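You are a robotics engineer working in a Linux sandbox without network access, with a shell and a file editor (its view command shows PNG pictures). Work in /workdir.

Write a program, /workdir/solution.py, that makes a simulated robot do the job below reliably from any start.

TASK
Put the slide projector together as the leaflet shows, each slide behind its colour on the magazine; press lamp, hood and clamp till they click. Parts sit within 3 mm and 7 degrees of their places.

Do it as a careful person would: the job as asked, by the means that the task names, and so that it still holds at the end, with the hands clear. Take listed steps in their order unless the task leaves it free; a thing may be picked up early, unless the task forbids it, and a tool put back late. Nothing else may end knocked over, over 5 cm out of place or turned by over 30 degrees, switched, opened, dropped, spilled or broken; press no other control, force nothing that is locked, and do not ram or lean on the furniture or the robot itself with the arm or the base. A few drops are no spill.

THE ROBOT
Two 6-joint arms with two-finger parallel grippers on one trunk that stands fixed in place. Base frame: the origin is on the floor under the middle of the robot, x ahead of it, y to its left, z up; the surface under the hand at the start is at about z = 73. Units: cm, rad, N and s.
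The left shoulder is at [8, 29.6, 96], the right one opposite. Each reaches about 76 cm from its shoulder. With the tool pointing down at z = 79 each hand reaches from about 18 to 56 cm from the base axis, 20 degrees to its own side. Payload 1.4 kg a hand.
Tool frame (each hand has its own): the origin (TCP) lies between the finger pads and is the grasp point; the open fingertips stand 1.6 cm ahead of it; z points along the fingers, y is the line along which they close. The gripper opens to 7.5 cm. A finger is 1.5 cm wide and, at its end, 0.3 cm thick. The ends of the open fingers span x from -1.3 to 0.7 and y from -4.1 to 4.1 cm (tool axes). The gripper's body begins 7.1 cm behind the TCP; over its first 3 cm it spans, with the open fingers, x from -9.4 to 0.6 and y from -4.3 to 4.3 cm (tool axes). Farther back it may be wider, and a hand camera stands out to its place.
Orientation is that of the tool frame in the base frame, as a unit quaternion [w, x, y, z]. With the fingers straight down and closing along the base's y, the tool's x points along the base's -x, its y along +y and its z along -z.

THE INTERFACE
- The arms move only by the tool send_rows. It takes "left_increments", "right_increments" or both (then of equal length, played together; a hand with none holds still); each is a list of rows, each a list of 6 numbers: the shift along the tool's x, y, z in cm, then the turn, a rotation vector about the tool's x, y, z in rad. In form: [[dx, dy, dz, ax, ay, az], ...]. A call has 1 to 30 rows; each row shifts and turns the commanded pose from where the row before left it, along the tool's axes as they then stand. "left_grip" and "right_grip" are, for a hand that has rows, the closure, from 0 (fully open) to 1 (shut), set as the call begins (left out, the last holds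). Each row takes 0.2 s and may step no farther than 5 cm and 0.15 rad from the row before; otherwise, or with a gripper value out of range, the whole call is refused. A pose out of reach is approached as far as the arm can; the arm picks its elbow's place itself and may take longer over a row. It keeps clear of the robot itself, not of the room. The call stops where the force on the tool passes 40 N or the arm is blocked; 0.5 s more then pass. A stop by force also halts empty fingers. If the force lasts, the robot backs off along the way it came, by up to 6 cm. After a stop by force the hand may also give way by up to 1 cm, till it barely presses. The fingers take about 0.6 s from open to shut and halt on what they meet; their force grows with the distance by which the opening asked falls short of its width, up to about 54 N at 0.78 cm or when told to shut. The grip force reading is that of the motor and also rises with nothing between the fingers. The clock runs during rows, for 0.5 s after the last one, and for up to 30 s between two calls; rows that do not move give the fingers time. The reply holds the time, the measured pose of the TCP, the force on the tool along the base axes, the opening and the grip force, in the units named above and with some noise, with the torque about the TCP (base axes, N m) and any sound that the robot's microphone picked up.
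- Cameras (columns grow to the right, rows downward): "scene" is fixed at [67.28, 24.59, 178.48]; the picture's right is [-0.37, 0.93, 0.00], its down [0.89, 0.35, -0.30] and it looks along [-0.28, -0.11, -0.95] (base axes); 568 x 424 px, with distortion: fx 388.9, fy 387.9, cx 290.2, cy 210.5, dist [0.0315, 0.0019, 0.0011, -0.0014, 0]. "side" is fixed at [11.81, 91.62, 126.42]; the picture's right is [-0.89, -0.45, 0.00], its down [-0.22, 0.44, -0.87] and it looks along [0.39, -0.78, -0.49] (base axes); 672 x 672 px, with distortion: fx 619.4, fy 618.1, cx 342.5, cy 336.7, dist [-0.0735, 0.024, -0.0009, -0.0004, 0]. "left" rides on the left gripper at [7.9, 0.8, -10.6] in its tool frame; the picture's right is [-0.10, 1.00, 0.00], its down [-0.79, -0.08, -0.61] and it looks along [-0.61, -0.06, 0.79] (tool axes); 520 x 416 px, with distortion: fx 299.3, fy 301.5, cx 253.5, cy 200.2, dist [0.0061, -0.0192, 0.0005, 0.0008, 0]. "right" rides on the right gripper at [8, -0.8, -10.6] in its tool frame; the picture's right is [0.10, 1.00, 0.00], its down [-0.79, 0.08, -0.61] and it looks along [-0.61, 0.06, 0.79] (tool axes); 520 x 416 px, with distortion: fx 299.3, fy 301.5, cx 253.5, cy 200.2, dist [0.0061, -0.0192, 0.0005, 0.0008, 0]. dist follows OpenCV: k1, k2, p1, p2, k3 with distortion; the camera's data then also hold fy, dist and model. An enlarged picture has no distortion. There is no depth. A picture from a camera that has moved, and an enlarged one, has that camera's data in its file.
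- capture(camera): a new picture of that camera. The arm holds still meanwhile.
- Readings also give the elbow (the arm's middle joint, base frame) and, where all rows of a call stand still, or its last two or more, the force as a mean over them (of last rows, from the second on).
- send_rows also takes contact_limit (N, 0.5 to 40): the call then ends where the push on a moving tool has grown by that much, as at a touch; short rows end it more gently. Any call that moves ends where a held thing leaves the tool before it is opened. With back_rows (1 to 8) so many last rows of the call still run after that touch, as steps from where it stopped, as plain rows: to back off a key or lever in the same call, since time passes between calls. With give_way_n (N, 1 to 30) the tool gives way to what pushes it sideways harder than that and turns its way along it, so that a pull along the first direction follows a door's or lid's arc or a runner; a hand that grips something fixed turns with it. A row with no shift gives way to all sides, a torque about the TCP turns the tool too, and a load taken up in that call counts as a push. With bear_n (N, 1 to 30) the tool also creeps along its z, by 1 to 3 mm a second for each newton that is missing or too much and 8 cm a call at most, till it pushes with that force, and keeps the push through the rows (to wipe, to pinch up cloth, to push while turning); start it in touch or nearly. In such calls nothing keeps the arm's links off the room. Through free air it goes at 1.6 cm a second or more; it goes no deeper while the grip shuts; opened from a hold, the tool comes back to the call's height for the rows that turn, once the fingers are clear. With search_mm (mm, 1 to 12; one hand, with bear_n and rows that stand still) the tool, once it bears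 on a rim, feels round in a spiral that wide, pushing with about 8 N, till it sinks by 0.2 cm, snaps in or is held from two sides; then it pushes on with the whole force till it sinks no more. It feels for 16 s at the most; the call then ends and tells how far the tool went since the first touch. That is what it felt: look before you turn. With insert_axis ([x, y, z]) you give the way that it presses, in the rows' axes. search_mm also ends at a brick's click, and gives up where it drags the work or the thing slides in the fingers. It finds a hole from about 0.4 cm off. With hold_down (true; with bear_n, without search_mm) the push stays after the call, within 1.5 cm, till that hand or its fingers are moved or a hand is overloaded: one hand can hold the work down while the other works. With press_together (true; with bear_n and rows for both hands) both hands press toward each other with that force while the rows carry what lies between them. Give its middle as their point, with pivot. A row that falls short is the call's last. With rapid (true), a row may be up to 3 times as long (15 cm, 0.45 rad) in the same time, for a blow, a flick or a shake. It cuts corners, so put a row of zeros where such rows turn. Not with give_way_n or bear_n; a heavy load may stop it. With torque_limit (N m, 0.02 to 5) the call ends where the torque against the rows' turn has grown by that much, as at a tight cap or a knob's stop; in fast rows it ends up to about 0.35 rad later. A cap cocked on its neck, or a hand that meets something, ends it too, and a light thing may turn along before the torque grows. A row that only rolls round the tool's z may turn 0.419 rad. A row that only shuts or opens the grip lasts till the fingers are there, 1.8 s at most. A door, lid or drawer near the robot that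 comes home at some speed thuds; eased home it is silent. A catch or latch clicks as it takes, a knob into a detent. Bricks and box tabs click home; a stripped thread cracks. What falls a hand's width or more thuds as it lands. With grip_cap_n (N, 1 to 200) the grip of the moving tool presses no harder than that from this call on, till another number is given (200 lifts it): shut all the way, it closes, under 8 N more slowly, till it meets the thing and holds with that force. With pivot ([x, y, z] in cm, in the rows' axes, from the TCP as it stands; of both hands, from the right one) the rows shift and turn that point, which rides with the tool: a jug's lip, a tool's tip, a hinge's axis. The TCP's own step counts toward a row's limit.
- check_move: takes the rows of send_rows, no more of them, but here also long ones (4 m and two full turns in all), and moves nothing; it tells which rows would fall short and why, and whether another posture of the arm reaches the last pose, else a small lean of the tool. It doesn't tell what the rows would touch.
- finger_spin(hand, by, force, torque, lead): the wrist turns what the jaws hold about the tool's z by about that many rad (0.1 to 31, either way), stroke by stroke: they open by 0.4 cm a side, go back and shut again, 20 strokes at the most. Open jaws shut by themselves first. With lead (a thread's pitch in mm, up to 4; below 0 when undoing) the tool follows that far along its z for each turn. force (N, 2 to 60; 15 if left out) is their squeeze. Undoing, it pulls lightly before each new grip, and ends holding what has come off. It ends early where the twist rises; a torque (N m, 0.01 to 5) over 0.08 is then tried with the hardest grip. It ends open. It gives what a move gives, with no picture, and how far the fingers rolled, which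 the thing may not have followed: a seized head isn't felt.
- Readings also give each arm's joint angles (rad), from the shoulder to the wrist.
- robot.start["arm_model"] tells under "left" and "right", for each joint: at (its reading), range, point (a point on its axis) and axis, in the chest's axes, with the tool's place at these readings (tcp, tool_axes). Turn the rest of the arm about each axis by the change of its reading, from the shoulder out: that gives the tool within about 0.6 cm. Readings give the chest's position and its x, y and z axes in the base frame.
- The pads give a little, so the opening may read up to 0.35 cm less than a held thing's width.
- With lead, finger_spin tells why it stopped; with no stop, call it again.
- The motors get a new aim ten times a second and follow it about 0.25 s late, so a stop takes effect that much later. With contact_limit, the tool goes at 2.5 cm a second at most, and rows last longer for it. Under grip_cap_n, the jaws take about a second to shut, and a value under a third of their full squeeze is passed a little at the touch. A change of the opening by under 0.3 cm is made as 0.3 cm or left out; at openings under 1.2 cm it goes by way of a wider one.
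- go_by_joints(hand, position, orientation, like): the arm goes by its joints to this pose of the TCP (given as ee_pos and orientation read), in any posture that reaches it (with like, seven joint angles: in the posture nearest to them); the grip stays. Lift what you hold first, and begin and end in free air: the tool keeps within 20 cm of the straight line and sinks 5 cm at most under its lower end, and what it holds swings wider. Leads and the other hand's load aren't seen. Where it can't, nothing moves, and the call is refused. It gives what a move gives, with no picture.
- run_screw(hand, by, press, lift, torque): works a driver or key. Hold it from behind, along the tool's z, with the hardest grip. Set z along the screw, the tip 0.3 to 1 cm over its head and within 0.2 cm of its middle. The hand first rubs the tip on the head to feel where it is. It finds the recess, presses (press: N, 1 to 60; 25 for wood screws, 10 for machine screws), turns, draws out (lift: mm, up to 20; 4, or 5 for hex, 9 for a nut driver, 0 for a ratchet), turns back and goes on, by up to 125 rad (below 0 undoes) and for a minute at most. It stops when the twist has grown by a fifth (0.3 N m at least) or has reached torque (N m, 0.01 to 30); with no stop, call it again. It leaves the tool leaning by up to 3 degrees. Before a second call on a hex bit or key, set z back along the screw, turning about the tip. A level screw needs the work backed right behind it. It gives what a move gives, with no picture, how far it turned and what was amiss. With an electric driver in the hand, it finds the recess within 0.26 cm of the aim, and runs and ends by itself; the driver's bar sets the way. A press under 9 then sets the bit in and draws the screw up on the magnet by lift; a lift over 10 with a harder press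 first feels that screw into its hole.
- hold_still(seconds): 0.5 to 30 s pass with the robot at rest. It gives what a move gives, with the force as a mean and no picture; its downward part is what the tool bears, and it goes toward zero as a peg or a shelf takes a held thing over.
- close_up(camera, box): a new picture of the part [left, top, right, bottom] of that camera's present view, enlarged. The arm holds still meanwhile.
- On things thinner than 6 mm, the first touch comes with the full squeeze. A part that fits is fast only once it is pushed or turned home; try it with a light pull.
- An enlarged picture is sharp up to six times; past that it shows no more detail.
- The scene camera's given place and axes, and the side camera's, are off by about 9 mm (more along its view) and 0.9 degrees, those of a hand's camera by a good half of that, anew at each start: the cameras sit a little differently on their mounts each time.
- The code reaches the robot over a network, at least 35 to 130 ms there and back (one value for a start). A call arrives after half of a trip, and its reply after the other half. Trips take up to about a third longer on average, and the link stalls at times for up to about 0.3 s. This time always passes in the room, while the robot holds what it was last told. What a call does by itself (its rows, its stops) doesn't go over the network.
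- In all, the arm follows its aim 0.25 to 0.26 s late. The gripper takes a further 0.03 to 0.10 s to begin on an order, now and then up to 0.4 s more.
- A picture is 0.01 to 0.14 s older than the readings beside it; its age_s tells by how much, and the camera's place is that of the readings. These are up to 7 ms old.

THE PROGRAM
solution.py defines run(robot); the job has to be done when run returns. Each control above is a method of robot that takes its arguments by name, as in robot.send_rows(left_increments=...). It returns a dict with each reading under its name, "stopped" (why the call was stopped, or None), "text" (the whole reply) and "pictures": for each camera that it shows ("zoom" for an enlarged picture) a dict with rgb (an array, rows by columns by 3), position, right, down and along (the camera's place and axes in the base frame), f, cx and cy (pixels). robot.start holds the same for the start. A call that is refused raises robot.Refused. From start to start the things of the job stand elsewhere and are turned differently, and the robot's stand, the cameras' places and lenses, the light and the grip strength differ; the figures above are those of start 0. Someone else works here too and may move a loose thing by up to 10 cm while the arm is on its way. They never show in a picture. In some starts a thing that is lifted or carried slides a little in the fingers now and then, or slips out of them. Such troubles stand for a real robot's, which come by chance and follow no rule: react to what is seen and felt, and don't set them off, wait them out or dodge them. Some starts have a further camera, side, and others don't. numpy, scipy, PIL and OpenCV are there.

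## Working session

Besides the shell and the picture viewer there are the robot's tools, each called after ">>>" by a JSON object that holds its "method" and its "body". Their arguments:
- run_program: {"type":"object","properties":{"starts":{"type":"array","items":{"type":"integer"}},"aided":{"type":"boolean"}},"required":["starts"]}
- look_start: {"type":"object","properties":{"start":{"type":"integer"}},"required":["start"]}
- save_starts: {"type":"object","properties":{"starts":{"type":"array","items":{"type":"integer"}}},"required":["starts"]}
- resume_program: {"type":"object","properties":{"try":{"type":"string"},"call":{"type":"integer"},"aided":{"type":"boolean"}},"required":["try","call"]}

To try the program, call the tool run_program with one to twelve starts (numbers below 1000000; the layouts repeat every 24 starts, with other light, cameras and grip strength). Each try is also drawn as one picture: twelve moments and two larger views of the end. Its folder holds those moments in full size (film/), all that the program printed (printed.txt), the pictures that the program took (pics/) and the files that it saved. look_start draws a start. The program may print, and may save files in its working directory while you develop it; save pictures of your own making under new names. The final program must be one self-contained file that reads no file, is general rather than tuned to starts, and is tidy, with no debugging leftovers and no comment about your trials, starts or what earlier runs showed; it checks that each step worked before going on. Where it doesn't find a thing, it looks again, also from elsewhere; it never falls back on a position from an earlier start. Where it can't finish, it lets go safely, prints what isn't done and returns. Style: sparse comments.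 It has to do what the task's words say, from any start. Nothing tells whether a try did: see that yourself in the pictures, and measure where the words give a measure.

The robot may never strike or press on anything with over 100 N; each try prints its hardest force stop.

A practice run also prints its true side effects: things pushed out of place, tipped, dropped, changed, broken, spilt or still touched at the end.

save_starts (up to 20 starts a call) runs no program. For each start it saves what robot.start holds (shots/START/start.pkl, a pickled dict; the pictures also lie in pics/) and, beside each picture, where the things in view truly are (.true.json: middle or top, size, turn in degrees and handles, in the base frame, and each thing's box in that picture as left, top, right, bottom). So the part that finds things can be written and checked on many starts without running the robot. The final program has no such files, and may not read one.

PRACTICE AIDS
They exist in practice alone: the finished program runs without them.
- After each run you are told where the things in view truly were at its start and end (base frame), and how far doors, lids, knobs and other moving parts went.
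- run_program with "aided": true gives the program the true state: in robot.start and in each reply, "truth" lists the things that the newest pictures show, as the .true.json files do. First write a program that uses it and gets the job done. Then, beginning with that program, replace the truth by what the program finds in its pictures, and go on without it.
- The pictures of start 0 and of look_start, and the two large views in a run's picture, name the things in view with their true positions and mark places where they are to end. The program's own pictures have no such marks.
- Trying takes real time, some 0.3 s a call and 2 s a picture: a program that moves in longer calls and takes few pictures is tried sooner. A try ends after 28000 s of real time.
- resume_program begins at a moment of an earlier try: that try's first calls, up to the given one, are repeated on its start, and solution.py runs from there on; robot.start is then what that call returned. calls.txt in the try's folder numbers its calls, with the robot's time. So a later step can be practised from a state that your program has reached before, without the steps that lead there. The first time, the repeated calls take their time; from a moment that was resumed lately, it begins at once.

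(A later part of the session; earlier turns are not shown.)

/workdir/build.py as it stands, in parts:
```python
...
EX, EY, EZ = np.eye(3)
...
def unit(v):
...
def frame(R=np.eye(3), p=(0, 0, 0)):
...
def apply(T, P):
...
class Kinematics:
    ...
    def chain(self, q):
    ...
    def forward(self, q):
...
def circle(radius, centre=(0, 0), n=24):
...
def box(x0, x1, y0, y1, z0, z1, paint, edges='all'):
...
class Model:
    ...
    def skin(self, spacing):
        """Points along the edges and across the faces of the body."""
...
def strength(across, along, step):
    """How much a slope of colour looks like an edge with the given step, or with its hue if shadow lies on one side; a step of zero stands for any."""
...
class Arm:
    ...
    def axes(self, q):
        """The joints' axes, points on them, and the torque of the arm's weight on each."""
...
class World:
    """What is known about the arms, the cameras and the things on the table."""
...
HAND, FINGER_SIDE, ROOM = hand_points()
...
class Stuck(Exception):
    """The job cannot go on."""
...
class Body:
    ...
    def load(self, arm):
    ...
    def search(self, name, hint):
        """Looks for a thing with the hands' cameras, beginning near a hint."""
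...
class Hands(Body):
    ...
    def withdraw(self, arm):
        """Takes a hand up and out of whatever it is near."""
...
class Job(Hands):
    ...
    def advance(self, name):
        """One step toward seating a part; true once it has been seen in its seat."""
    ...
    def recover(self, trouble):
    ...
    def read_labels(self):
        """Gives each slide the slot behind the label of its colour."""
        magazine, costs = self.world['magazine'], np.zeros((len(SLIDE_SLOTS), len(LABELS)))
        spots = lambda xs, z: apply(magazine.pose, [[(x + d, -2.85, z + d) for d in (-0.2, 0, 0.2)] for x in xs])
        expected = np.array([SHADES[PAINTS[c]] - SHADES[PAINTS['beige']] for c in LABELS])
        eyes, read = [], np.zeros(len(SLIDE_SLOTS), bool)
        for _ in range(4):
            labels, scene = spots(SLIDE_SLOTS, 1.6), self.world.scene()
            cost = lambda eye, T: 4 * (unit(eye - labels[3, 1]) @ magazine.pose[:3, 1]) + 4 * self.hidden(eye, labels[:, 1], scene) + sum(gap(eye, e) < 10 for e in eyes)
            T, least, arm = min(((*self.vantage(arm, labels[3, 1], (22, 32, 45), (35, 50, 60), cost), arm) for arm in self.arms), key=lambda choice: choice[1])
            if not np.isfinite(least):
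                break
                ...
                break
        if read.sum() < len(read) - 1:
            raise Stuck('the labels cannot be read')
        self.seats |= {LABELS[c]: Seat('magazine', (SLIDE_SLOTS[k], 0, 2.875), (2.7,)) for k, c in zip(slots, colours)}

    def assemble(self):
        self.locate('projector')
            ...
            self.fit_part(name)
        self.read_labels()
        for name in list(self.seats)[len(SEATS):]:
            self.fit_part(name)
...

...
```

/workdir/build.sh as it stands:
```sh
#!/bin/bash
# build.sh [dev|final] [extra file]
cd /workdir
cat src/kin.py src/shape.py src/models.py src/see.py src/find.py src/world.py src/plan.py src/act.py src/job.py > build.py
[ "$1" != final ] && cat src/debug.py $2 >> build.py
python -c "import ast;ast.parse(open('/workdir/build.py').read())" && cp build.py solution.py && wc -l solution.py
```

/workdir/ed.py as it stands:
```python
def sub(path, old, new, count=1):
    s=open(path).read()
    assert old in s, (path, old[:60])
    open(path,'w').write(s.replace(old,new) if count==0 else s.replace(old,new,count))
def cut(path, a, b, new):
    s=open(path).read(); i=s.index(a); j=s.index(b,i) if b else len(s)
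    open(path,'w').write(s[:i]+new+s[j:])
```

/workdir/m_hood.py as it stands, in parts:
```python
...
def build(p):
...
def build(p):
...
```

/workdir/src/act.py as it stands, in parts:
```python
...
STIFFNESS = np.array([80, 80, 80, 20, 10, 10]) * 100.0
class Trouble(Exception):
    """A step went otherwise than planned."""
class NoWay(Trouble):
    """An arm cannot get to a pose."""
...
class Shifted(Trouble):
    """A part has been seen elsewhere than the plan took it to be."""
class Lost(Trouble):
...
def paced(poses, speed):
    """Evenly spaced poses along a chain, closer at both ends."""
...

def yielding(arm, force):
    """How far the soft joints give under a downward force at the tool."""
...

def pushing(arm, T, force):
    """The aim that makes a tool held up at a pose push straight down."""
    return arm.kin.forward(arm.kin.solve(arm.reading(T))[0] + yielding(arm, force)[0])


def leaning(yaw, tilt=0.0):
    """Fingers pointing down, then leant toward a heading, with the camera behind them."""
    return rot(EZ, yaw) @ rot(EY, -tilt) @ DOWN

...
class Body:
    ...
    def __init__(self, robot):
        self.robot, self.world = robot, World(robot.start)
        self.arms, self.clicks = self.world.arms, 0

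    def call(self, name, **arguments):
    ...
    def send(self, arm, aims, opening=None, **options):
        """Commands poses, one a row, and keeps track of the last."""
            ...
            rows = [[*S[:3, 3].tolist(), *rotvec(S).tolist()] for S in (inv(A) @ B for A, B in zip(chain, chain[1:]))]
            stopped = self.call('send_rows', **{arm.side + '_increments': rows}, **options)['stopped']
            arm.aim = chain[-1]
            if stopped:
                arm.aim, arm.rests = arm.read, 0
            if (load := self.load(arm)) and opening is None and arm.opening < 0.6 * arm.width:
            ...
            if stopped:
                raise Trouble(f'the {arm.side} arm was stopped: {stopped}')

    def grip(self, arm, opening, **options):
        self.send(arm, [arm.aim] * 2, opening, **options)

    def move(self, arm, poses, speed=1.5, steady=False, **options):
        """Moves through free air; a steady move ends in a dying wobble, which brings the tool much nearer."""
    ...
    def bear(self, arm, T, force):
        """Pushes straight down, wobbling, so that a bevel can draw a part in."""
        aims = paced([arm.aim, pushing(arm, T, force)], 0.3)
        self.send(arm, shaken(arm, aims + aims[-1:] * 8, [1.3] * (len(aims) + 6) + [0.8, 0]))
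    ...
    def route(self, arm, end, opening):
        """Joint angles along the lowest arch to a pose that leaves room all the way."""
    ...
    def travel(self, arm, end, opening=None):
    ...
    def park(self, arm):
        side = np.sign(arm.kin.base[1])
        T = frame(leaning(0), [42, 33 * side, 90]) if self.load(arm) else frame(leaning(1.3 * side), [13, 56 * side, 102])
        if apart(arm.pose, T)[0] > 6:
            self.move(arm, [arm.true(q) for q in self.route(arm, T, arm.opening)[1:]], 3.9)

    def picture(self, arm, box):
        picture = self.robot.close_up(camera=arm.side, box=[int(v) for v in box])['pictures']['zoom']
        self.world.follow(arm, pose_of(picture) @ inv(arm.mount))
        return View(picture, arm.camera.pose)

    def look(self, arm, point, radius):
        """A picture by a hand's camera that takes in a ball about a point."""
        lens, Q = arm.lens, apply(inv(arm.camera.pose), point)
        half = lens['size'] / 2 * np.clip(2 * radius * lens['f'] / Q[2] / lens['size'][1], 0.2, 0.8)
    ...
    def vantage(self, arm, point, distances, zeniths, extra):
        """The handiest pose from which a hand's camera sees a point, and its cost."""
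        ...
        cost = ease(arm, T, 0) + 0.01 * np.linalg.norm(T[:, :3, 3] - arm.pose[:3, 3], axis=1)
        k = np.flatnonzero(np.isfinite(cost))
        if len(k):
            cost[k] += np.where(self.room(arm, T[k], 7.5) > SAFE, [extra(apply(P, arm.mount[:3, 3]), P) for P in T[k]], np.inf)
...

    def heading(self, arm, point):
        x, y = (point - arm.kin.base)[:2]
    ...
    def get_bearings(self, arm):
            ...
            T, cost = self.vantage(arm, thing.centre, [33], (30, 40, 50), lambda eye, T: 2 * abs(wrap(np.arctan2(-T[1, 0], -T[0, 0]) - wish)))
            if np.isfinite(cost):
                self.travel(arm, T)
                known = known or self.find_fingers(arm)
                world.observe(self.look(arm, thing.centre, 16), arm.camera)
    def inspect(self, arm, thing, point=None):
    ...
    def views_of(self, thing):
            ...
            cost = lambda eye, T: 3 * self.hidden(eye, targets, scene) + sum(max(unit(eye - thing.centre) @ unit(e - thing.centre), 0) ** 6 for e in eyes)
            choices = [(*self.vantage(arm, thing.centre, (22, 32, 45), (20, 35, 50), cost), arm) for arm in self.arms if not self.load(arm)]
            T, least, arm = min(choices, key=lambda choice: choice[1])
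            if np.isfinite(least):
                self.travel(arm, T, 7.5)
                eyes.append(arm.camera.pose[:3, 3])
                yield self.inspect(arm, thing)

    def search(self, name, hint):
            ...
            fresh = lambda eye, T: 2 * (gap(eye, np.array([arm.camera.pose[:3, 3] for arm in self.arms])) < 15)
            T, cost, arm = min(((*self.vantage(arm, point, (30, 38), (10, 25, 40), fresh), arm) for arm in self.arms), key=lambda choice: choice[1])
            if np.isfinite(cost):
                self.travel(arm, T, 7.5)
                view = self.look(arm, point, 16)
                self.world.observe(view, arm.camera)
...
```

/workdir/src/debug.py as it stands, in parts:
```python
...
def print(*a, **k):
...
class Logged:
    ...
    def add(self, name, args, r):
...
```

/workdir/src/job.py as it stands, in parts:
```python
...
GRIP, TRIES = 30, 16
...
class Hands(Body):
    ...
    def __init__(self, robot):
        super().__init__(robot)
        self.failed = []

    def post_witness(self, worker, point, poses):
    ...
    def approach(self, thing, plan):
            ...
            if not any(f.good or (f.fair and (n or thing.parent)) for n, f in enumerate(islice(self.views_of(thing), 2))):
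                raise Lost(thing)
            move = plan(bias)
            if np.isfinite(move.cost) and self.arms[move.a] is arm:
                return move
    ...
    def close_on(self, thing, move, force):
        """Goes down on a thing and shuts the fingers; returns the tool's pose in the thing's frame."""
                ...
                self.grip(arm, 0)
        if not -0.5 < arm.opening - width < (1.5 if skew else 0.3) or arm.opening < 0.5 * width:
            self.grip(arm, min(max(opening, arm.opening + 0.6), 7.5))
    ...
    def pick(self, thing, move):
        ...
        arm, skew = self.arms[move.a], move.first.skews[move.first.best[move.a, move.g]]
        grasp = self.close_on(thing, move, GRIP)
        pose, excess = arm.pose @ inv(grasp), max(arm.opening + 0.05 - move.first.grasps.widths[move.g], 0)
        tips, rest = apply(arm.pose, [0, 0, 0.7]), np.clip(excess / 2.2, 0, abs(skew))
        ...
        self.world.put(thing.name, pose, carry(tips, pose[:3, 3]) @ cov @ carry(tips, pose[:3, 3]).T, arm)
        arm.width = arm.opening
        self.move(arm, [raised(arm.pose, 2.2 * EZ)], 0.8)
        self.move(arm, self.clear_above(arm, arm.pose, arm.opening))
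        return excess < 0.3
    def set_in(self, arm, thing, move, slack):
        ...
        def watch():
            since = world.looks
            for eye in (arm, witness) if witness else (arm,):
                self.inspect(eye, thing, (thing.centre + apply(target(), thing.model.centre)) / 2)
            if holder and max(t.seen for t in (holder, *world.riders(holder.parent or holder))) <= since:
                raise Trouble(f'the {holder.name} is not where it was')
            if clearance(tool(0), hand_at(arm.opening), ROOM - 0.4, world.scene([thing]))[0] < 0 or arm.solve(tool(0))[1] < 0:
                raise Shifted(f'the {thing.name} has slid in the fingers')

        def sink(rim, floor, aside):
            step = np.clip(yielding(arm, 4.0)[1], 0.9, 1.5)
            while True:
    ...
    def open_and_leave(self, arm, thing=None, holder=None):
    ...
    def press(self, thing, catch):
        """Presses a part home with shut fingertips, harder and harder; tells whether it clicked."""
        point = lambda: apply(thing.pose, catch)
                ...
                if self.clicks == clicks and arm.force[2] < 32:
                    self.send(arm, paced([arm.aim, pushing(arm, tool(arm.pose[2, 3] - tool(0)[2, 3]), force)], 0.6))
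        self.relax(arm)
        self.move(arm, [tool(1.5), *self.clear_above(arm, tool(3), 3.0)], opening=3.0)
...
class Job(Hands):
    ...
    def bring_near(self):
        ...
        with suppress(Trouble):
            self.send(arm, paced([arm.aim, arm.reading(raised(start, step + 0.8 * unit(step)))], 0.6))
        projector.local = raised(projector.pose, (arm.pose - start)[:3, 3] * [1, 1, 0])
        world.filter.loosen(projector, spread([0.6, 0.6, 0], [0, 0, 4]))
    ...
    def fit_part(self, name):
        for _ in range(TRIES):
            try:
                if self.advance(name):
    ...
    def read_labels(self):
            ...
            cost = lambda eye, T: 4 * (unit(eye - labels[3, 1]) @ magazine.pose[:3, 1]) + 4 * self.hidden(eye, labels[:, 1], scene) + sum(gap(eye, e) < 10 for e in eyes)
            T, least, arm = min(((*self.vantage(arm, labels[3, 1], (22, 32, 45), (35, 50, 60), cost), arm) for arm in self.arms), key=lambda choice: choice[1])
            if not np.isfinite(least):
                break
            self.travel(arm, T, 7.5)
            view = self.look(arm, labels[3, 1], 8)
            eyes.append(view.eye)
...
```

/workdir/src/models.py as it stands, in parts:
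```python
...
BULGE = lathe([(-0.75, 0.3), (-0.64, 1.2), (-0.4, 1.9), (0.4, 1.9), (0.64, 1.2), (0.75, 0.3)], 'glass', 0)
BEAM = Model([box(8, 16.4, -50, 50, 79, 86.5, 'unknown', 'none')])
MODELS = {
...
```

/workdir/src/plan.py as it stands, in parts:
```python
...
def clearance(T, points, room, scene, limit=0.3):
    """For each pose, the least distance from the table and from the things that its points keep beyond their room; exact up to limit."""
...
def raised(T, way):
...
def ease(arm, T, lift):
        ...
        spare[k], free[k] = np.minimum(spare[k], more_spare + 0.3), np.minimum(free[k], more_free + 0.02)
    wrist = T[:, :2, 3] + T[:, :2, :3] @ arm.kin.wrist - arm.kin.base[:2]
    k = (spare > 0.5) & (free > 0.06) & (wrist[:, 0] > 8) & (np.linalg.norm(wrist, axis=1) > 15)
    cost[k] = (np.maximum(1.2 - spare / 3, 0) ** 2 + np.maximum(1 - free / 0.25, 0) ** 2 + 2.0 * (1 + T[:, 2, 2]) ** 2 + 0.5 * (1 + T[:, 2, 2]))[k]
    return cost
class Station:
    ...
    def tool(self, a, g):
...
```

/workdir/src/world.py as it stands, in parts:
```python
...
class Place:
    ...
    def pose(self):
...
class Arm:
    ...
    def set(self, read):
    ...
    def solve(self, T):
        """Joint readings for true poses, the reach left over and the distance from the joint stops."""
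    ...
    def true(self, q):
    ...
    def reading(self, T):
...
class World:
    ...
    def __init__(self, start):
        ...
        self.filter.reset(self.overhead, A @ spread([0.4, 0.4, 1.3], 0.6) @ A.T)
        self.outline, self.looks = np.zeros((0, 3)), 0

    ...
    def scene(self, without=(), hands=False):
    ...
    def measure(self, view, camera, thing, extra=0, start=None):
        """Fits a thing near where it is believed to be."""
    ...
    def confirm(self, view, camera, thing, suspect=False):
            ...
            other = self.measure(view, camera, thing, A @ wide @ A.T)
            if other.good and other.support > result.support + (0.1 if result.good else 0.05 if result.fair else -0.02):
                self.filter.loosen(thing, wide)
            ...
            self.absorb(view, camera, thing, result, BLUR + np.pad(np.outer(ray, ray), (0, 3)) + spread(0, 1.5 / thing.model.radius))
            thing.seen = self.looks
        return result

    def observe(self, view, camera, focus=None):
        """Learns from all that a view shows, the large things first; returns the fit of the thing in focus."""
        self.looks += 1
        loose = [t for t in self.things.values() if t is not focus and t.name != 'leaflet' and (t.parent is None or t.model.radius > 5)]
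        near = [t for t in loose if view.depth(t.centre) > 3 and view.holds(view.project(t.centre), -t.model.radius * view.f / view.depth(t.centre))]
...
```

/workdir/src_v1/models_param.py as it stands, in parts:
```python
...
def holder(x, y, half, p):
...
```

```bash
cd /workdir && cat > t10.py <<'E'
from lib import *
import re, collections
X=[];why=collections.Counter()
for s in (0,1):
    out,start=pickle.load(open(f'runs/021_start{s}/probe.pkl','rb')); w=World(start); arm=w.arms[0]
    for Q,t in out:
        m=re.search(r'\(row (\d+): ([^;]*); short by ([0-9.]+)',t); why[m[2] if m else t[:30]]+=1
        k=int(m[1]) if m else 9
        for j in range(1,min(k+1,9)):
            if j<k or 'body' in m[2]: X.append((arm,Q[j],j==k,float(m[3]) if j==k else 0))
print(why)
def seg(P,a,b):
    t=np.clip((P-a)@(b-a)/((b-a)@(b-a)),0,1); return np.linalg.norm(P-a-t[:,None]*(b-a),axis=1)
rows=[]
for arm,q,bad,short in X:
    T=arm.kin.forward(q); P=apply(T,HAND); J=arm.axes(q)[1]
    beam=np.linalg.norm(np.maximum(np.maximum([8,-50,79]-P,P-[16.4,50,86.5]),0),axis=1).min()
    rows.append((bad,short,seg(P,J[1],J[2]).min(),seg(P,J[0],np.array([*J[0][:2],96])).min(),beam,seg(P,J[2],J[3]).min(),(np.hypot(P[:,0],P[:,1])).min(),*q))
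R=np.array(rows); pickle.dump(R,open('v/probe.pkl','wb'))
print(len(R),R[:,0].sum())
for i,n in ((2,'upper'),(3,'base'),(4,'beam'),(5,'fore'),(6,'trunk')):
    print(n,'good low',np.sort(R[R[:,0]==0,i])[[0,3,10,30]])
B=R[R[:,0]==1]; g=R[R[:,0]==0].min(0)
left=B[(B[:,2]>g[2]+1.5)&(B[:,3]>g[3]+1.5)&(B[:,4]>g[4]+2.5)]
print(len(left)); print(left[:25].round(1))
E
python t10.py
```

```text
Counter({'every row is in reach': 780, "the arm would meet the robot's body": 220})
7757 220.0
upper good low [3.244 3.826 4.308 4.771]
base good low [5.699 5.873 6.25  6.966]
beam good low [0. 0. 0. 0.]
fore good low [0.014 0.033 0.055 0.093]
trunk good low [ 4.205  8.839 11.193 12.574]
6
[[ 1.   0.6  8.3 10.2  2.5  1.5 17.7  1.  -0.   2.4  0.7  1.7 -0.3]
 [ 1.   0.6 11.2 16.1  2.8  0.2 26.   0.6  0.7  2.1  1.1  1.8 -0.4]
 [ 1.   0.3  6.1  7.7  6.9  0.8 25.6  0.2 -0.8  2.4  1.2  1.8 -0.5]
 [ 1.   0.8 11.1 11.9  2.5  2.1 31.4 -0.6 -0.2  2.7  0.6  1.6  1. ]
 [ 1.   0.1  5.7  7.4  9.2  1.6 17.6  1.6 -0.8  2.6  1.3  2.4 -1.1]
 [ 1.   7.1 13.6 12.8  3.   1.5 40.4 -2.1  0.2  2.6 -0.   0.8 -0.2]]
```

```bash
cd /workdir && cat >> t10.py <<'E'
K=np.array([(10,0,-12),(0,4,1.5),(0,-4,1.5),(-9,0,-8)])
f=np.array([(bad,np.linalg.norm((apply(arm.kin.forward(q),K)-arm.kin.base)[:,:2],axis=1).min(),apply(arm.kin.forward(q),K)[:,0].min()) for arm,q,bad,_ in X])
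nb=(R[:,4]>3.2)
print('bad not beam',np.sort(f[(f[:,0]==1)&nb,1])[::-1][:12], 'n',((f[:,0]==1)&nb).sum())
print('bad beam', np.sort(R[(f[:,0]==1)&(f[:,1]>14),4])[::-1][:12], np.sort(f[(f[:,0]==1)&(f[:,1]>14),2])[::-1][:12])
for r in (10,12,14,16): print(r,(f[f[:,0]==0,1]<r).mean())
E
python t10.py | tail -6
```

```text
bad not beam [11.471 11.42  10.988 10.405 10.135  9.746  9.637  9.486  8.972  8.081  8.028  7.942] n 42
bad beam [2.336 2.334 2.165 1.889 1.813 1.656 1.582 1.507 1.406 1.29  1.27  1.064] [20.652 19.545 19.461 19.365 19.274 18.904 18.181 18.069 17.845 17.237 16.759 16.749]
10 0.06089956216001061
12 0.11317500331696961
14 0.20697890407323868
16 0.3517314581398434
```

```bash
cd /workdir && for r in 020_start0 020_start3; do echo $r; grep -A16 "plan_haul" runs/$r/trace.txt | grep -v "^--" | grep -v plan_haul | cut -c1-150 | head -19; done; sed -n 165,182p runs/020_start3/trace.txt | cut -c1-150; grep -c plan_haul runs/020_start{2,15}/trace.txt
```

```text
020_start0
  approach (call 26)
    #27 t=49.9 l n=11 [54.25, 12.93, 85.86] F[-0.4, -0.5, 0.1] op=7.49/0.1 
    @28 l  *projector 0.56/900/c2 d=0.80,0.8
  close_on (call 28)
    #29 t=54.3 l n=17 [54.42, 11.98, 84.16] F[2.3, -0.2, 0.2] op=7.49/0.1 
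    @30 l  *projector 0.57/900/c1 d=0.10,0.1
    #31 t=59.1 l n=20 [54.53, 11.46, 81.57] F[0.9, 0.0, -0.1] op=7.49/0.1 
    #32 t=60.3 l n=2 [54.43, 11.28, 81.59] F[3.2, 0.2, 1.0] op=6.4/54.0 
    #33 t=64.9 l n=20 [50.34, 9.81, 83.86] F[13.5, 1.6, 2.3] op=6.5/49.1 
  open_and_leave (call 33)
    #34 t=66.9 l n=7 [50.81, 9.97, 83.95] F[5.7, -0.2, 1.3] op=6.5/48.7 
    #35 t=68.9 l n=2 [51.33, 10.05, 84.07] F[0.0, 0.0, -0.5] op=7.19/0.1 
    #36 t=72.6 l n=16 [50.7, 10.38, 85.49] F[0.0, 0.7, -0.3] op=7.19/0.0 
    #37 t=74.0 l n=4 [49.85, 10.89, 88.39] F[0.6, 0.4, -0.7] op=7.19/0.1 
    @38 l   slide tra 0.62/67/c0 d=0.27,0.3;  *projector 0.48/900/c10 d=2.87,6.6
    #39 t=80.6 l n=28 [48.65, 17.6, 86.22] F[1.8, -0.3, -0.1] op=7.49/0.0 
    @40 l   slide tra 0.45/107/c2 d=0.45,0.5;   magazine 0.65/127/c2 d=0.15,0.2;  *projector 0.55/900/c1 d=0.13,0.1
  approach (call 40)
  plan_pick L g=534 w=2.20 cost=5.14 skew=0 tilts 22>22 via [35.52 22.95 74.1 ] up [-1.  0.  0.] 1.9s
020_start3
  approach (call 25)
    #26 t=54.6 l n=24 [53.71, 10.74, 87.57] F[0.5, 0.1, 0.4] op=7.51/0.1 
    #27 t=56.9 l n=8 [49.2, 14.93, 86.02] F[-0.5, -0.2, -0.2] op=7.51/0.1 
    @28 l   slide tra 0.47/198/c2 d=0.47,0.3;   magazine 0.61/147/c3 d=0.18,0.1;  *projector 0.62/900/c8 d=0.34,0.5
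  close_on (call 28)
    #29 t=59.6 l n=8 [53.44, 10.56, 87.44] F[-1.7, 0.6, -1.1] op=7.51/0.0 
    #30 t=63.4 l n=16 [53.44, 10.02, 85.06] F[0.7, 0.2, 0.1] op=7.51/0.1 
    @31 l   slide tra 0.57/215/c1 d=0.44,0.3;   magazine 0.64/219/c3 d=0.13,0.3;   lens 0.69/92/c2 d=0.14,0.3;  *projector 0.65/900/c1 d=0.08,0.1
    #32 t=68.7 l n=21 [53.32, 9.17, 82.33] F[1.2, -0.5, 0.4] op=7.51/0.0 
    #33 t=70.0 l n=2 [53.41, 9.19, 82.3] F[3.3, -1.1, 0.3] op=6.38/50.7 
    #34 t=73.4 l n=14 [50.81, 8.99, 84.37] F[10.0, 1.4, 1.1] op=6.41/51.0 
  open_and_leave (call 34)
    #35 t=75.2 l n=6 [51.17, 9.05, 84.48] F[2.4, -1.5, -2.6] op=6.41/51.0 
    #36 t=76.2 l n=2 [51.38, 9.29, 84.35] F[-0.1, -0.2, 0.7] op=7.1/0.1 
    #37 t=79.8 l n=15 [50.92, 9.88, 85.98] F[-3.1, 0.7, -0.6] op=7.1/0.1 
    #38 t=81.2 l n=4 [50.31, 10.79, 88.52] F[0.1, -0.1, -0.1] op=7.1/0.1 
    #39 t=83.8 l n=10 [46.71, 12.69, 86.93] F[0.9, 0.3, -0.1] op=7.51/0.0 
    @40 l   slide tra 0.56/118/c1 d=0.12,0.2;   lens 0.58/103/c5 d=0.21,0.6;  *projector 0.53/900/c9 d=2.69,0.4
    #41 t=89.2 r n=21 [12.92, -56.63, 101.56] F[0.3, -0.2, -0.9] op=7.51/0.0 
  close_on (call 132)
    #133 t=289.1 l n=7 [58.18, 10.32, 87.88] F[-0.2, 0.8, -0.3] op=4.0/0.1 
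    #134 t=293.0 l n=16 [58.71, 10.29, 85.29] F[4.0, -2.0, 1.1] op=1.71/0.0 
    @135 l  *projector 0.57/894/c0 d=0.05,0.1
    #136 t=298.0 l n=20 [59.45, 10.27, 82.49] F[-0.1, -0.2, -0.6] op=1.71/0.0 
    #137 t=299.4 l n=2 [59.49, 10.28, 82.53] F[3.3, -0.1, -0.1] op=0.78/46.4 
    #138 t=305.2 l n=26 [47.38, 8.19, 82.49] F[8.5, 0.6, -4.1] op=0.81/48.8 
  open_and_leave (call 138)
    #139 t=306.6 l n=4 [47.53, 8.37, 82.45] F[1.6, -0.3, -3.2] op=0.78/47.4 
    #140 t=307.8 l n=2 [47.54, 8.36, 82.44] F[-0.7, 0.2, 0.0] op=1.39/0.0 
    #141 t=311.2 l n=14 [47.22, 8.24, 84.38] F[-0.8, 0.4, 0.1] op=1.39/0.1 
    #142 t=312.5 l n=4 [46.04, 8.27, 87.01] F[1.9, -1.1, -0.5] op=1.39/0.0 
    #143 t=317.2 l n=20 [44.64, 12.72, 86.71] F[-2.4, 1.2, 0.2] op=7.51/0.0 
    @144 l   slide tra 0.54/105/c1 d=0.25,0.3;   lens 0.54/75/c3 d=0.18,0.2;  *projector 0.57/900/c1 d=0.59,1.6
    #145 t=323.8 l n=27 [44.84, 7.44, 86.76] F[-0.5, 0.2, -0.8] op=7.51/0.1 
    @146 l   optics tr 0.64/177/c0 d=0.07,0.1;   hood 0.64/42/c0 d=0.03,0.0;  *projector 0.55/900/c1 d=0.10,0.0
  approach (call 146)
  plan_pick L g=215 w=2.20 cost=0.12 skew=0 tilts 8>7  0.6s
runs/020_start2/trace.txt:0
runs/020_start15/trace.txt:0
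```

```bash
cd /workdir && ls runs/020_start3 | grep -v "stock" && python - <<'E'
from ed import *
# --- world
sub('src/world.py',"""            if other.good and other.support > result.support + (0.1 if result.good else 0.05 if result.fair else -0.02):""",
"""            least = result.support + (0.1 if result.good else 0.05 if result.fair else -0.02)
            if other.good and other.support > (max(result.support + 0.12, 0.55) if isinstance(thing.parent, Thing) else least):""")
sub('src/world.py',"""            thing.seen = self.looks
        return result
""","""            thing.seen = self.looks
        elif result.count > 150 and result.support < 0.22 and thing.model.radius > 5:
            self.missed.append(thing)
        return result
""")
sub('src/world.py',"""        self.looks += 1
        loose =""","""        self.looks, self.missed = self.looks + 1, []
        loose =""")
sub('src/world.py',"self.outline, self.looks = np.zeros((0, 3)), 0","self.outline, self.looks, self.missed = np.zeros((0, 3)), 0, []")
sub('src/models.py',"box(8, 16.4, -50, 50, 79, 86.5,","box(8, 18.4, -50, 50, 77, 88.5,")
# --- plan
sub('src/plan.py',"""    wrist = T[:, :2, 3] + T[:, :2, :3] @ arm.kin.wrist - arm.kin.base[:2]
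    k = (spare > 0.5) & (free > 0.06) & (wrist[:, 0] > 8) & (np.linalg.norm(wrist, axis=1) > 15)
""","""    tips = T[:, :2, 3:] + T[:, :2, :3] @ np.array([arm.kin.wrist, (10, 0, -12), (0, 0, 1.5)]).T - arm.kin.base[:2, None]
    k = (spare > 0.5) & (free > 0.06) & (tips[:, 0, 0] > 8) & (np.linalg.norm(tips, axis=1) > [15, 13, 16]).all(1)
""")
# --- act
cut('src/act.py','def yielding(','def leaning(','''def pushing(arm, T, force):
    """The aim at which the soft joints make a tool that is held at a pose push with a given force."""
    q = arm.kin.solve(arm.reading(T))[0]
    axes, points, _ = arm.axes(q)
    return arm.kin.forward(q + np.cross(axes, T[:3, 3] - points) @ force / STIFFNESS)


''')
sub('src/act.py',"pushing(arm, T, force)], 0.3)","pushing(arm, T, -force * EZ)], 0.3)")
sub('src/act.py',"""            stopped = self.call('send_rows', **{arm.side + '_increments': rows}, **options)['stopped']
            arm.aim = chain[-1]
            if stopped:
""","""            reply = self.call('send_rows', **{arm.side + '_increments': rows}, **options)
            arm.aim, stopped, short = chain[-1], reply['stopped'], 'out of reach' in reply['text']
            if stopped or short:
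""")
sub('src/act.py',"""                raise Trouble(f'the {arm.side} arm was stopped: {stopped}')
""","""                raise Trouble(f'the {arm.side} arm was stopped: {stopped}')
            if short:
                self.barred.append(aims[-1][:3, 3])
                raise NoWay(f'the {arm.side} arm fell short')
""")
sub('src/act.py',"self.arms, self.clicks = self.world.arms, 0","self.arms, self.clicks, self.barred = self.world.arms, 0, []")
sub('src/act.py',"""        k = np.flatnonzero(np.isfinite(cost))
        if len(k):""","""        cost += sum(2.0 * (np.linalg.norm(T[:, :3, 3] - P, axis=1) < 8) for P in self.barred)
        k = np.flatnonzero(np.isfinite(cost))
        if len(k):""")
sub('src/act.py',"frame(leaning(1.3 * side), [13, 56 * side, 102])","frame(leaning(1.3 * side, 0.25), [14, 60 * side, 101])")
sub('src/act.py',"""            self.move(arm, [arm.true(q) for q in self.route(arm, T, arm.opening)[1:]], 3.9)
""","""            self.move(arm, [arm.true(q) for q in self.route(arm, T, arm.opening)[1:]], 3.9)

    def visit(self, arm, T, cost):
        \"\"\"Takes an empty hand to a vantage; tells whether it got there.\"\"\"
        with suppress(NoWay):
            if np.isfinite(cost):
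                self.travel(arm, T, 7.5)
                return True
        return False
""")
sub('src/act.py',"""            if np.isfinite(cost):
                self.travel(arm, T)
                known""","""            if self.visit(arm, T, cost):
                known""")
sub('src/act.py',"""            if np.isfinite(least):
                self.travel(arm, T, 7.5)
                eyes""","""            if self.visit(arm, T, least):
                eyes""")
sub('src/act.py',"""            T, cost, arm = min(((*self.vantage(arm, point, (30, 38), (10, 25, 40), fresh), arm) for arm in self.arms), key=lambda choice: choice[1])
            if np.isfinite(cost):
                self.travel(arm, T, 7.5)
                view""","""            if arm := self.go_and_see(point, (30, 38), (10, 25, 40), fresh):
                view""")
sub('src/act.py',"""            choices = [(*self.vantage(arm, thing.centre, (22, 32, 45), (20, 35, 50), cost), arm) for arm in self.arms if not self.load(arm)]
            T, least, arm = min(choices, key=lambda choice: choice[1])
            if self.visit(arm, T, least):
""","""            if arm := self.go_and_see(thing.centre, (22, 32, 45), (20, 35, 50), cost):
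""")
sub('src/act.py',"""    def heading(self""","""    def go_and_see(self, *wishes):
        \"\"\"Sends the empty hand with the best vantage there; returns its arm if it arrives.\"\"\"
        T, cost, arm = min(((*self.vantage(arm, *wishes), arm) for arm in self.arms if not self.load(arm)), key=lambda choice: choice[1])
        return arm if self.visit(arm, T, cost) else None

    def heading(self""")
# --- job
sub('src/job.py',"""        if np.isfinite(least):
            with suppress(NoWay):
                self.travel(arm, T, 7.5)
                return arm
""","""        return arm if self.visit(arm, T, least) else None

    def heed(self, thing):
        \"\"\"Raises, once for each, if the last view missed some large thing other than this one.\"\"\"
        for other in set(self.world.missed) - self.heeded - {thing}:
            self.heeded.add(other)
            raise Trouble(f'the {other.name} is not where it was')
""")
sub('src/job.py',"        self.failed = []\n","        self.failed, self.heeded = [], set()\n")
sub('src/job.py',"""            raise Lost(thing)
        change =""","""            raise Lost(thing)
        self.heed(thing)
        change =""")
sub('src/job.py',"(1.5 if skew else 0.3) or","(1.5 if skew else 0.04 if thing.parent and width < 1 else 0.3) or")
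sub('src/job.py',"""        grasp = self.close_on(thing, move, GRIP)
""","""        grasp, holder = self.close_on(thing, move, GRIP), thing.parent
""")
sub('src/job.py',"""        arm.width = arm.opening
        self.move(arm, [raised(arm.pose, 2.2 * EZ)], 0.8)
""","""        arm.width, start = arm.opening, arm.pose
        self.move(arm, [raised(start, 2.2 * EZ)], 0.8)
        if holder and holder not in self.heeded:
            result = self.world.measure(self.look(arm, thing.centre, 9), arm.camera, holder)
            if result.count > 100 and result.support < 0.25:
                self.heeded.add(holder)
                self.move(arm, [start], 0.4)
                self.open_and_leave(arm, thing, holder)
                raise Trouble(f'the {thing.name} takes the {holder.name} along')
""")
sub('src/job.py',"""            for eye in (arm, witness) if witness else (arm,):
                self.inspect(eye, thing, (thing.centre + apply(target(), thing.model.centre)) / 2)
""","""            for eye in (arm, witness) if witness else (arm,):
                self.inspect(eye, thing, (thing.centre + apply(target(), thing.model.centre)) / 2)
                if eye is arm:
                    self.heed(thing)
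""")
sub('src/job.py',"""                raise Shifted(f'the {thing.name} has slid in the fingers')
""","""                raise Shifted(f'the {thing.name} has slid in the fingers')
            if not holder and clearance(raised(target(), 0.7 * EZ), thing.model.skin(0.8), 0.25, world.scene([thing]))[0] < 0:
                raise Shifted(f'the place for the {thing.name} is no longer free')
""")
sub('src/job.py',"step = np.clip(yielding(arm, 4.0)[1], 0.9, 1.5)","step = np.clip(arm.read[2, 3] - pushing(arm, arm.pose, -4 * EZ)[2, 3], 0.9, 1.5)")
sub('src/job.py',"""                    self.send(arm, paced([arm.aim, pushing(arm, tool(arm.pose[2, 3] - tool(0)[2, 3]), force)], 0.6))
""","""                    here, sways = tool(arm.pose[2, 3] - tool(0)[2, 3]), circle(0.12 * force, n=4)[[0, 2, 1, 3]] if force > 24 else []
                    self.send(arm, paced([arm.aim, *[pushing(arm, here, [x, y, -force]) for x, y in (*sways, (0, 0))]], 0.6 + 0.2 * len(sways)))
""")
sub('src/job.py','''shut fingertips, harder and harder; tells''','''shut fingertips, harder and harder and at last rocking it; tells''')
sub('src/job.py',"""            self.send(arm, paced([arm.aim, arm.reading(raised(start, step + 0.8 * unit(step)))], 0.6))
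""","""            for force in range(7, 24, 2):
                gone = (arm.pose - start)[:3, 3] @ step / (step @ step)
                if gone < 1 - 0.8 / np.linalg.norm(step):
                    shares = np.linspace(gone, 1, 6) if force == 7 else [1]
                    self.send(arm, paced([arm.aim, *[pushing(arm, raised(start, s * step), force * unit(step)) for s in shares]], 0.7))
""")
sub('src/job.py',"""        for _ in range(TRIES):
            try:""","""        self.heeded.clear()
        for _ in range(TRIES):
            try:""")
sub('src/job.py',"""            T, least, arm = min(((*self.vantage(arm, labels[3, 1], (22, 32, 45), (35, 50, 60), cost), arm) for arm in self.arms), key=lambda choice: choice[1])
            if not np.isfinite(least):
                break
            self.travel(arm, T, 7.5)
""","""            if not (arm := self.go_and_see(labels[3, 1], (22, 32, 45), (35, 50, 60), cost)):
                continue
""")
E
sed -n '/    def fit_part/,/    def finish/p' src/job.py | head -20
```

```text
calls.txt
film
film.png
log.pkl
pics
printed.txt
solution.py
trace.txt
views.pkl
    def fit_part(self, name):
        self.heeded.clear()
        for _ in range(TRIES):
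            try:
                if self.advance(name):
                    return self.done.append(name)
            except Trouble as trouble:
                print(trouble)
                self.recover(trouble)
        raise Stuck(f'the {name} could not be fitted')

    def recover(self, trouble):
        for arm in self.arms:
            self.withdraw(arm)
        if isinstance(trouble, Lost) and trouble.thing.name != 'projector':
            self.world.forget(trouble.thing)
        elif isinstance(trouble, (Misfit, NoWay)) and any(map(self.load, self.arms)):
            self.firm = False
        elif not isinstance(trouble, Shifted):
            with suppress(Trouble):
```

```bash
cd /workdir && python - <<'E'
from ed import *
cut('src/job.py','    def fit_part(self','    def recover(','''    def persist(self, step, failure, tries=TRIES):
        """Repeats a step until it reports success, recovering from what goes wrong."""
        self.heeded.clear()
        for _ in range(tries):
            try:
                if step():
                    return
            except Trouble as trouble:
                print(trouble)
                self.recover(trouble)
        raise Stuck(failure)

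    def fit_part(self, name):
        self.persist(lambda: self.advance(name), f'the {name} could not be fitted')
        self.done.append(name)

''')
sub('src/job.py',"""        if read.sum() < len(read) - 1:
            raise Stuck('the labels cannot be read')
""","""        if read.sum() < len(read) - 1:
            raise Trouble('the labels are not all in sight')
""")
sub('src/job.py',"""for k, c in zip(slots, colours)}
""","""for k, c in zip(slots, colours)}
        return True
""")
sub('src/job.py',"        self.read_labels()\n","        self.persist(self.read_labels, 'the labels cannot be read', 4)\n")
sub('src/job.py',"""        for arm in self.arms:
            self.withdraw(arm)
        if isinstance(trouble, Lost)""","""        for arm in self.arms:
            self.withdraw(arm)
        if isinstance(trouble, Lost)""")
E
./build.sh
cat > chk.py <<'E'
# static check for undefined names in build.py
import ast, builtins, sys
src=open('/workdir/build.py').read(); tree=ast.parse(src); defined=set(dir(builtins))
for n in ast.walk(tree):
    if isinstance(n,(ast.FunctionDef,ast.ClassDef)): defined.add(n.name)
    elif isinstance(n,ast.Name) and not isinstance(n.ctx,ast.Load): defined.add(n.id)
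    elif isinstance(n,ast.arg): defined.add(n.arg)
    elif isinstance(n,ast.alias): defined.add((n.asname or n.name).split('.')[0])
    elif isinstance(n,ast.ExceptHandler) and n.name: defined.add(n.name)
used={n.id for n in ast.walk(tree) if isinstance(n,ast.Name) and isinstance(n.ctx,ast.Load)}
print('undefined',used-defined)
attrs={n.attr for n in ast.walk(tree) if isinstance(n,ast.Attribute)}
top={n.name for n in ast.walk(tree) if isinstance(n,(ast.FunctionDef,ast.ClassDef))}|{t.id for n in tree.body if isinstance(n,ast.Assign) for t in ast.walk(n) if isinstance(t,ast.Name) and isinstance(t.ctx,ast.Store)}|{(n.asname or n.name) for n in ast.walk(tree) if isinstance(n,ast.alias)}
print('unused',top-used-attrs-{'__init__','run'})
E
python chk.py; export OMP_NUM_THREADS=1 OPENBLAS_NUM_THREADS=1; cat t2.py | head -40; cat all24.sh
```

```text
2456 solution.py
undefined set()
unused {'__getattr__', '__getitem__', '_'}
from lib import *
import time
NAMES={'slide projector':'projector','slide magazine':'magazine','lamp mirror':'mirror','heat filter':'filter'}
def tname(t): n=t['name']; return NAMES.get(n) or (n.split()[0] if n.endswith(' slide') else n.split()[-1])
CEN={'projector':[0,0,4.8],'magazine':[.76,0,1.3],'lamp':[0,0,3],'hood':[0,0,4.3]}
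if __name__=='__main__':
  cams,trays=pickle.load(open('cams.pkl','rb'))
  for s in map(int,sys.argv[1:]):
    t=time.time(); v=mosaic(s); S=Survey(v); W=World(startof(s)); assert np.allclose(W.overhead.pose,v.pose,atol=.02); RES={}; oa=W.adopt; W.adopt=lambda v,c,n,r:(RES.update({n:r}),oa(v,c,n,r))[1]; W.take_stock(S); F=W.things; t=time.time()-t
    for n,f in F.items(): r=RES.get(n,Fit(0,1)); f.merit,f.support,f.colour=r.merit,r.support,r.colour
    C=cams[s]@inv(v.pose); assert np.allclose(v.pose,W.overhead.pose); line=''; tr=truth(s)
    for n,f in F.items():
        if n=='leaflet': continue
        if n in('clamp',) or 'tray' in n: 
            if 'tray' in n:
                d=np.abs(difference(C@f.pose,trays['left' if 'opt' in n else 'right'][s])).max()
                if d<.8: continue
                line+=' BAD'
            line+=f' {n[:4]} {f.merit:.2f}'; continue
        c=apply(C@f.pose,CEN.get(n,[0,0,0])); d=min(np.linalg.norm(c-x['centre']) for x in tr if tname(x)==f.kind)
        if d>.9 or f.merit<.45: line+=f' {n}[{d:.1f}] {f.support:.2f}/{f.colour:.2f}'
    miss=[n for n in ['projector','leaflet','slide tray','optics tray','mirror','filter','hood','magazine','lens','clamp','lamp','condenser 1','condenser 2',*LABELS] if n not in F]
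    print(s,line,'MISS' if miss else '',*miss,f'{t:.0f}s')
    sc=[(f.model,f.pose) for n,f in F.items()]
    im=draw(v,sc,[],s=1,gamma=.85,spacing=2); uv=v.project(np.array([f.pose[:3,3] for n,f in F.items()])); lo=np.maximum(uv.min(0)-110,0).astype(int); hi=(uv.max(0)+110).astype(int)
    cv2.imwrite(f'v/det{s}.png',im[lo[1]:hi[1],lo[0]:hi[0]])
    pickle.dump(({n:C@f.pose for n,f in F.items()},apply(C,v.on_level(S.outline,TOP))),open(f'v/det{s}.pkl','wb'))
export OMP_NUM_THREADS=1 OPENBLAS_NUM_THREADS=1
python $1 $(seq 0 11) > v/o1.txt 2>&1 & python $1 $(seq 12 23) > v/o2.txt 2>&1; wait; cat v/o1.txt v/o2.txt
```

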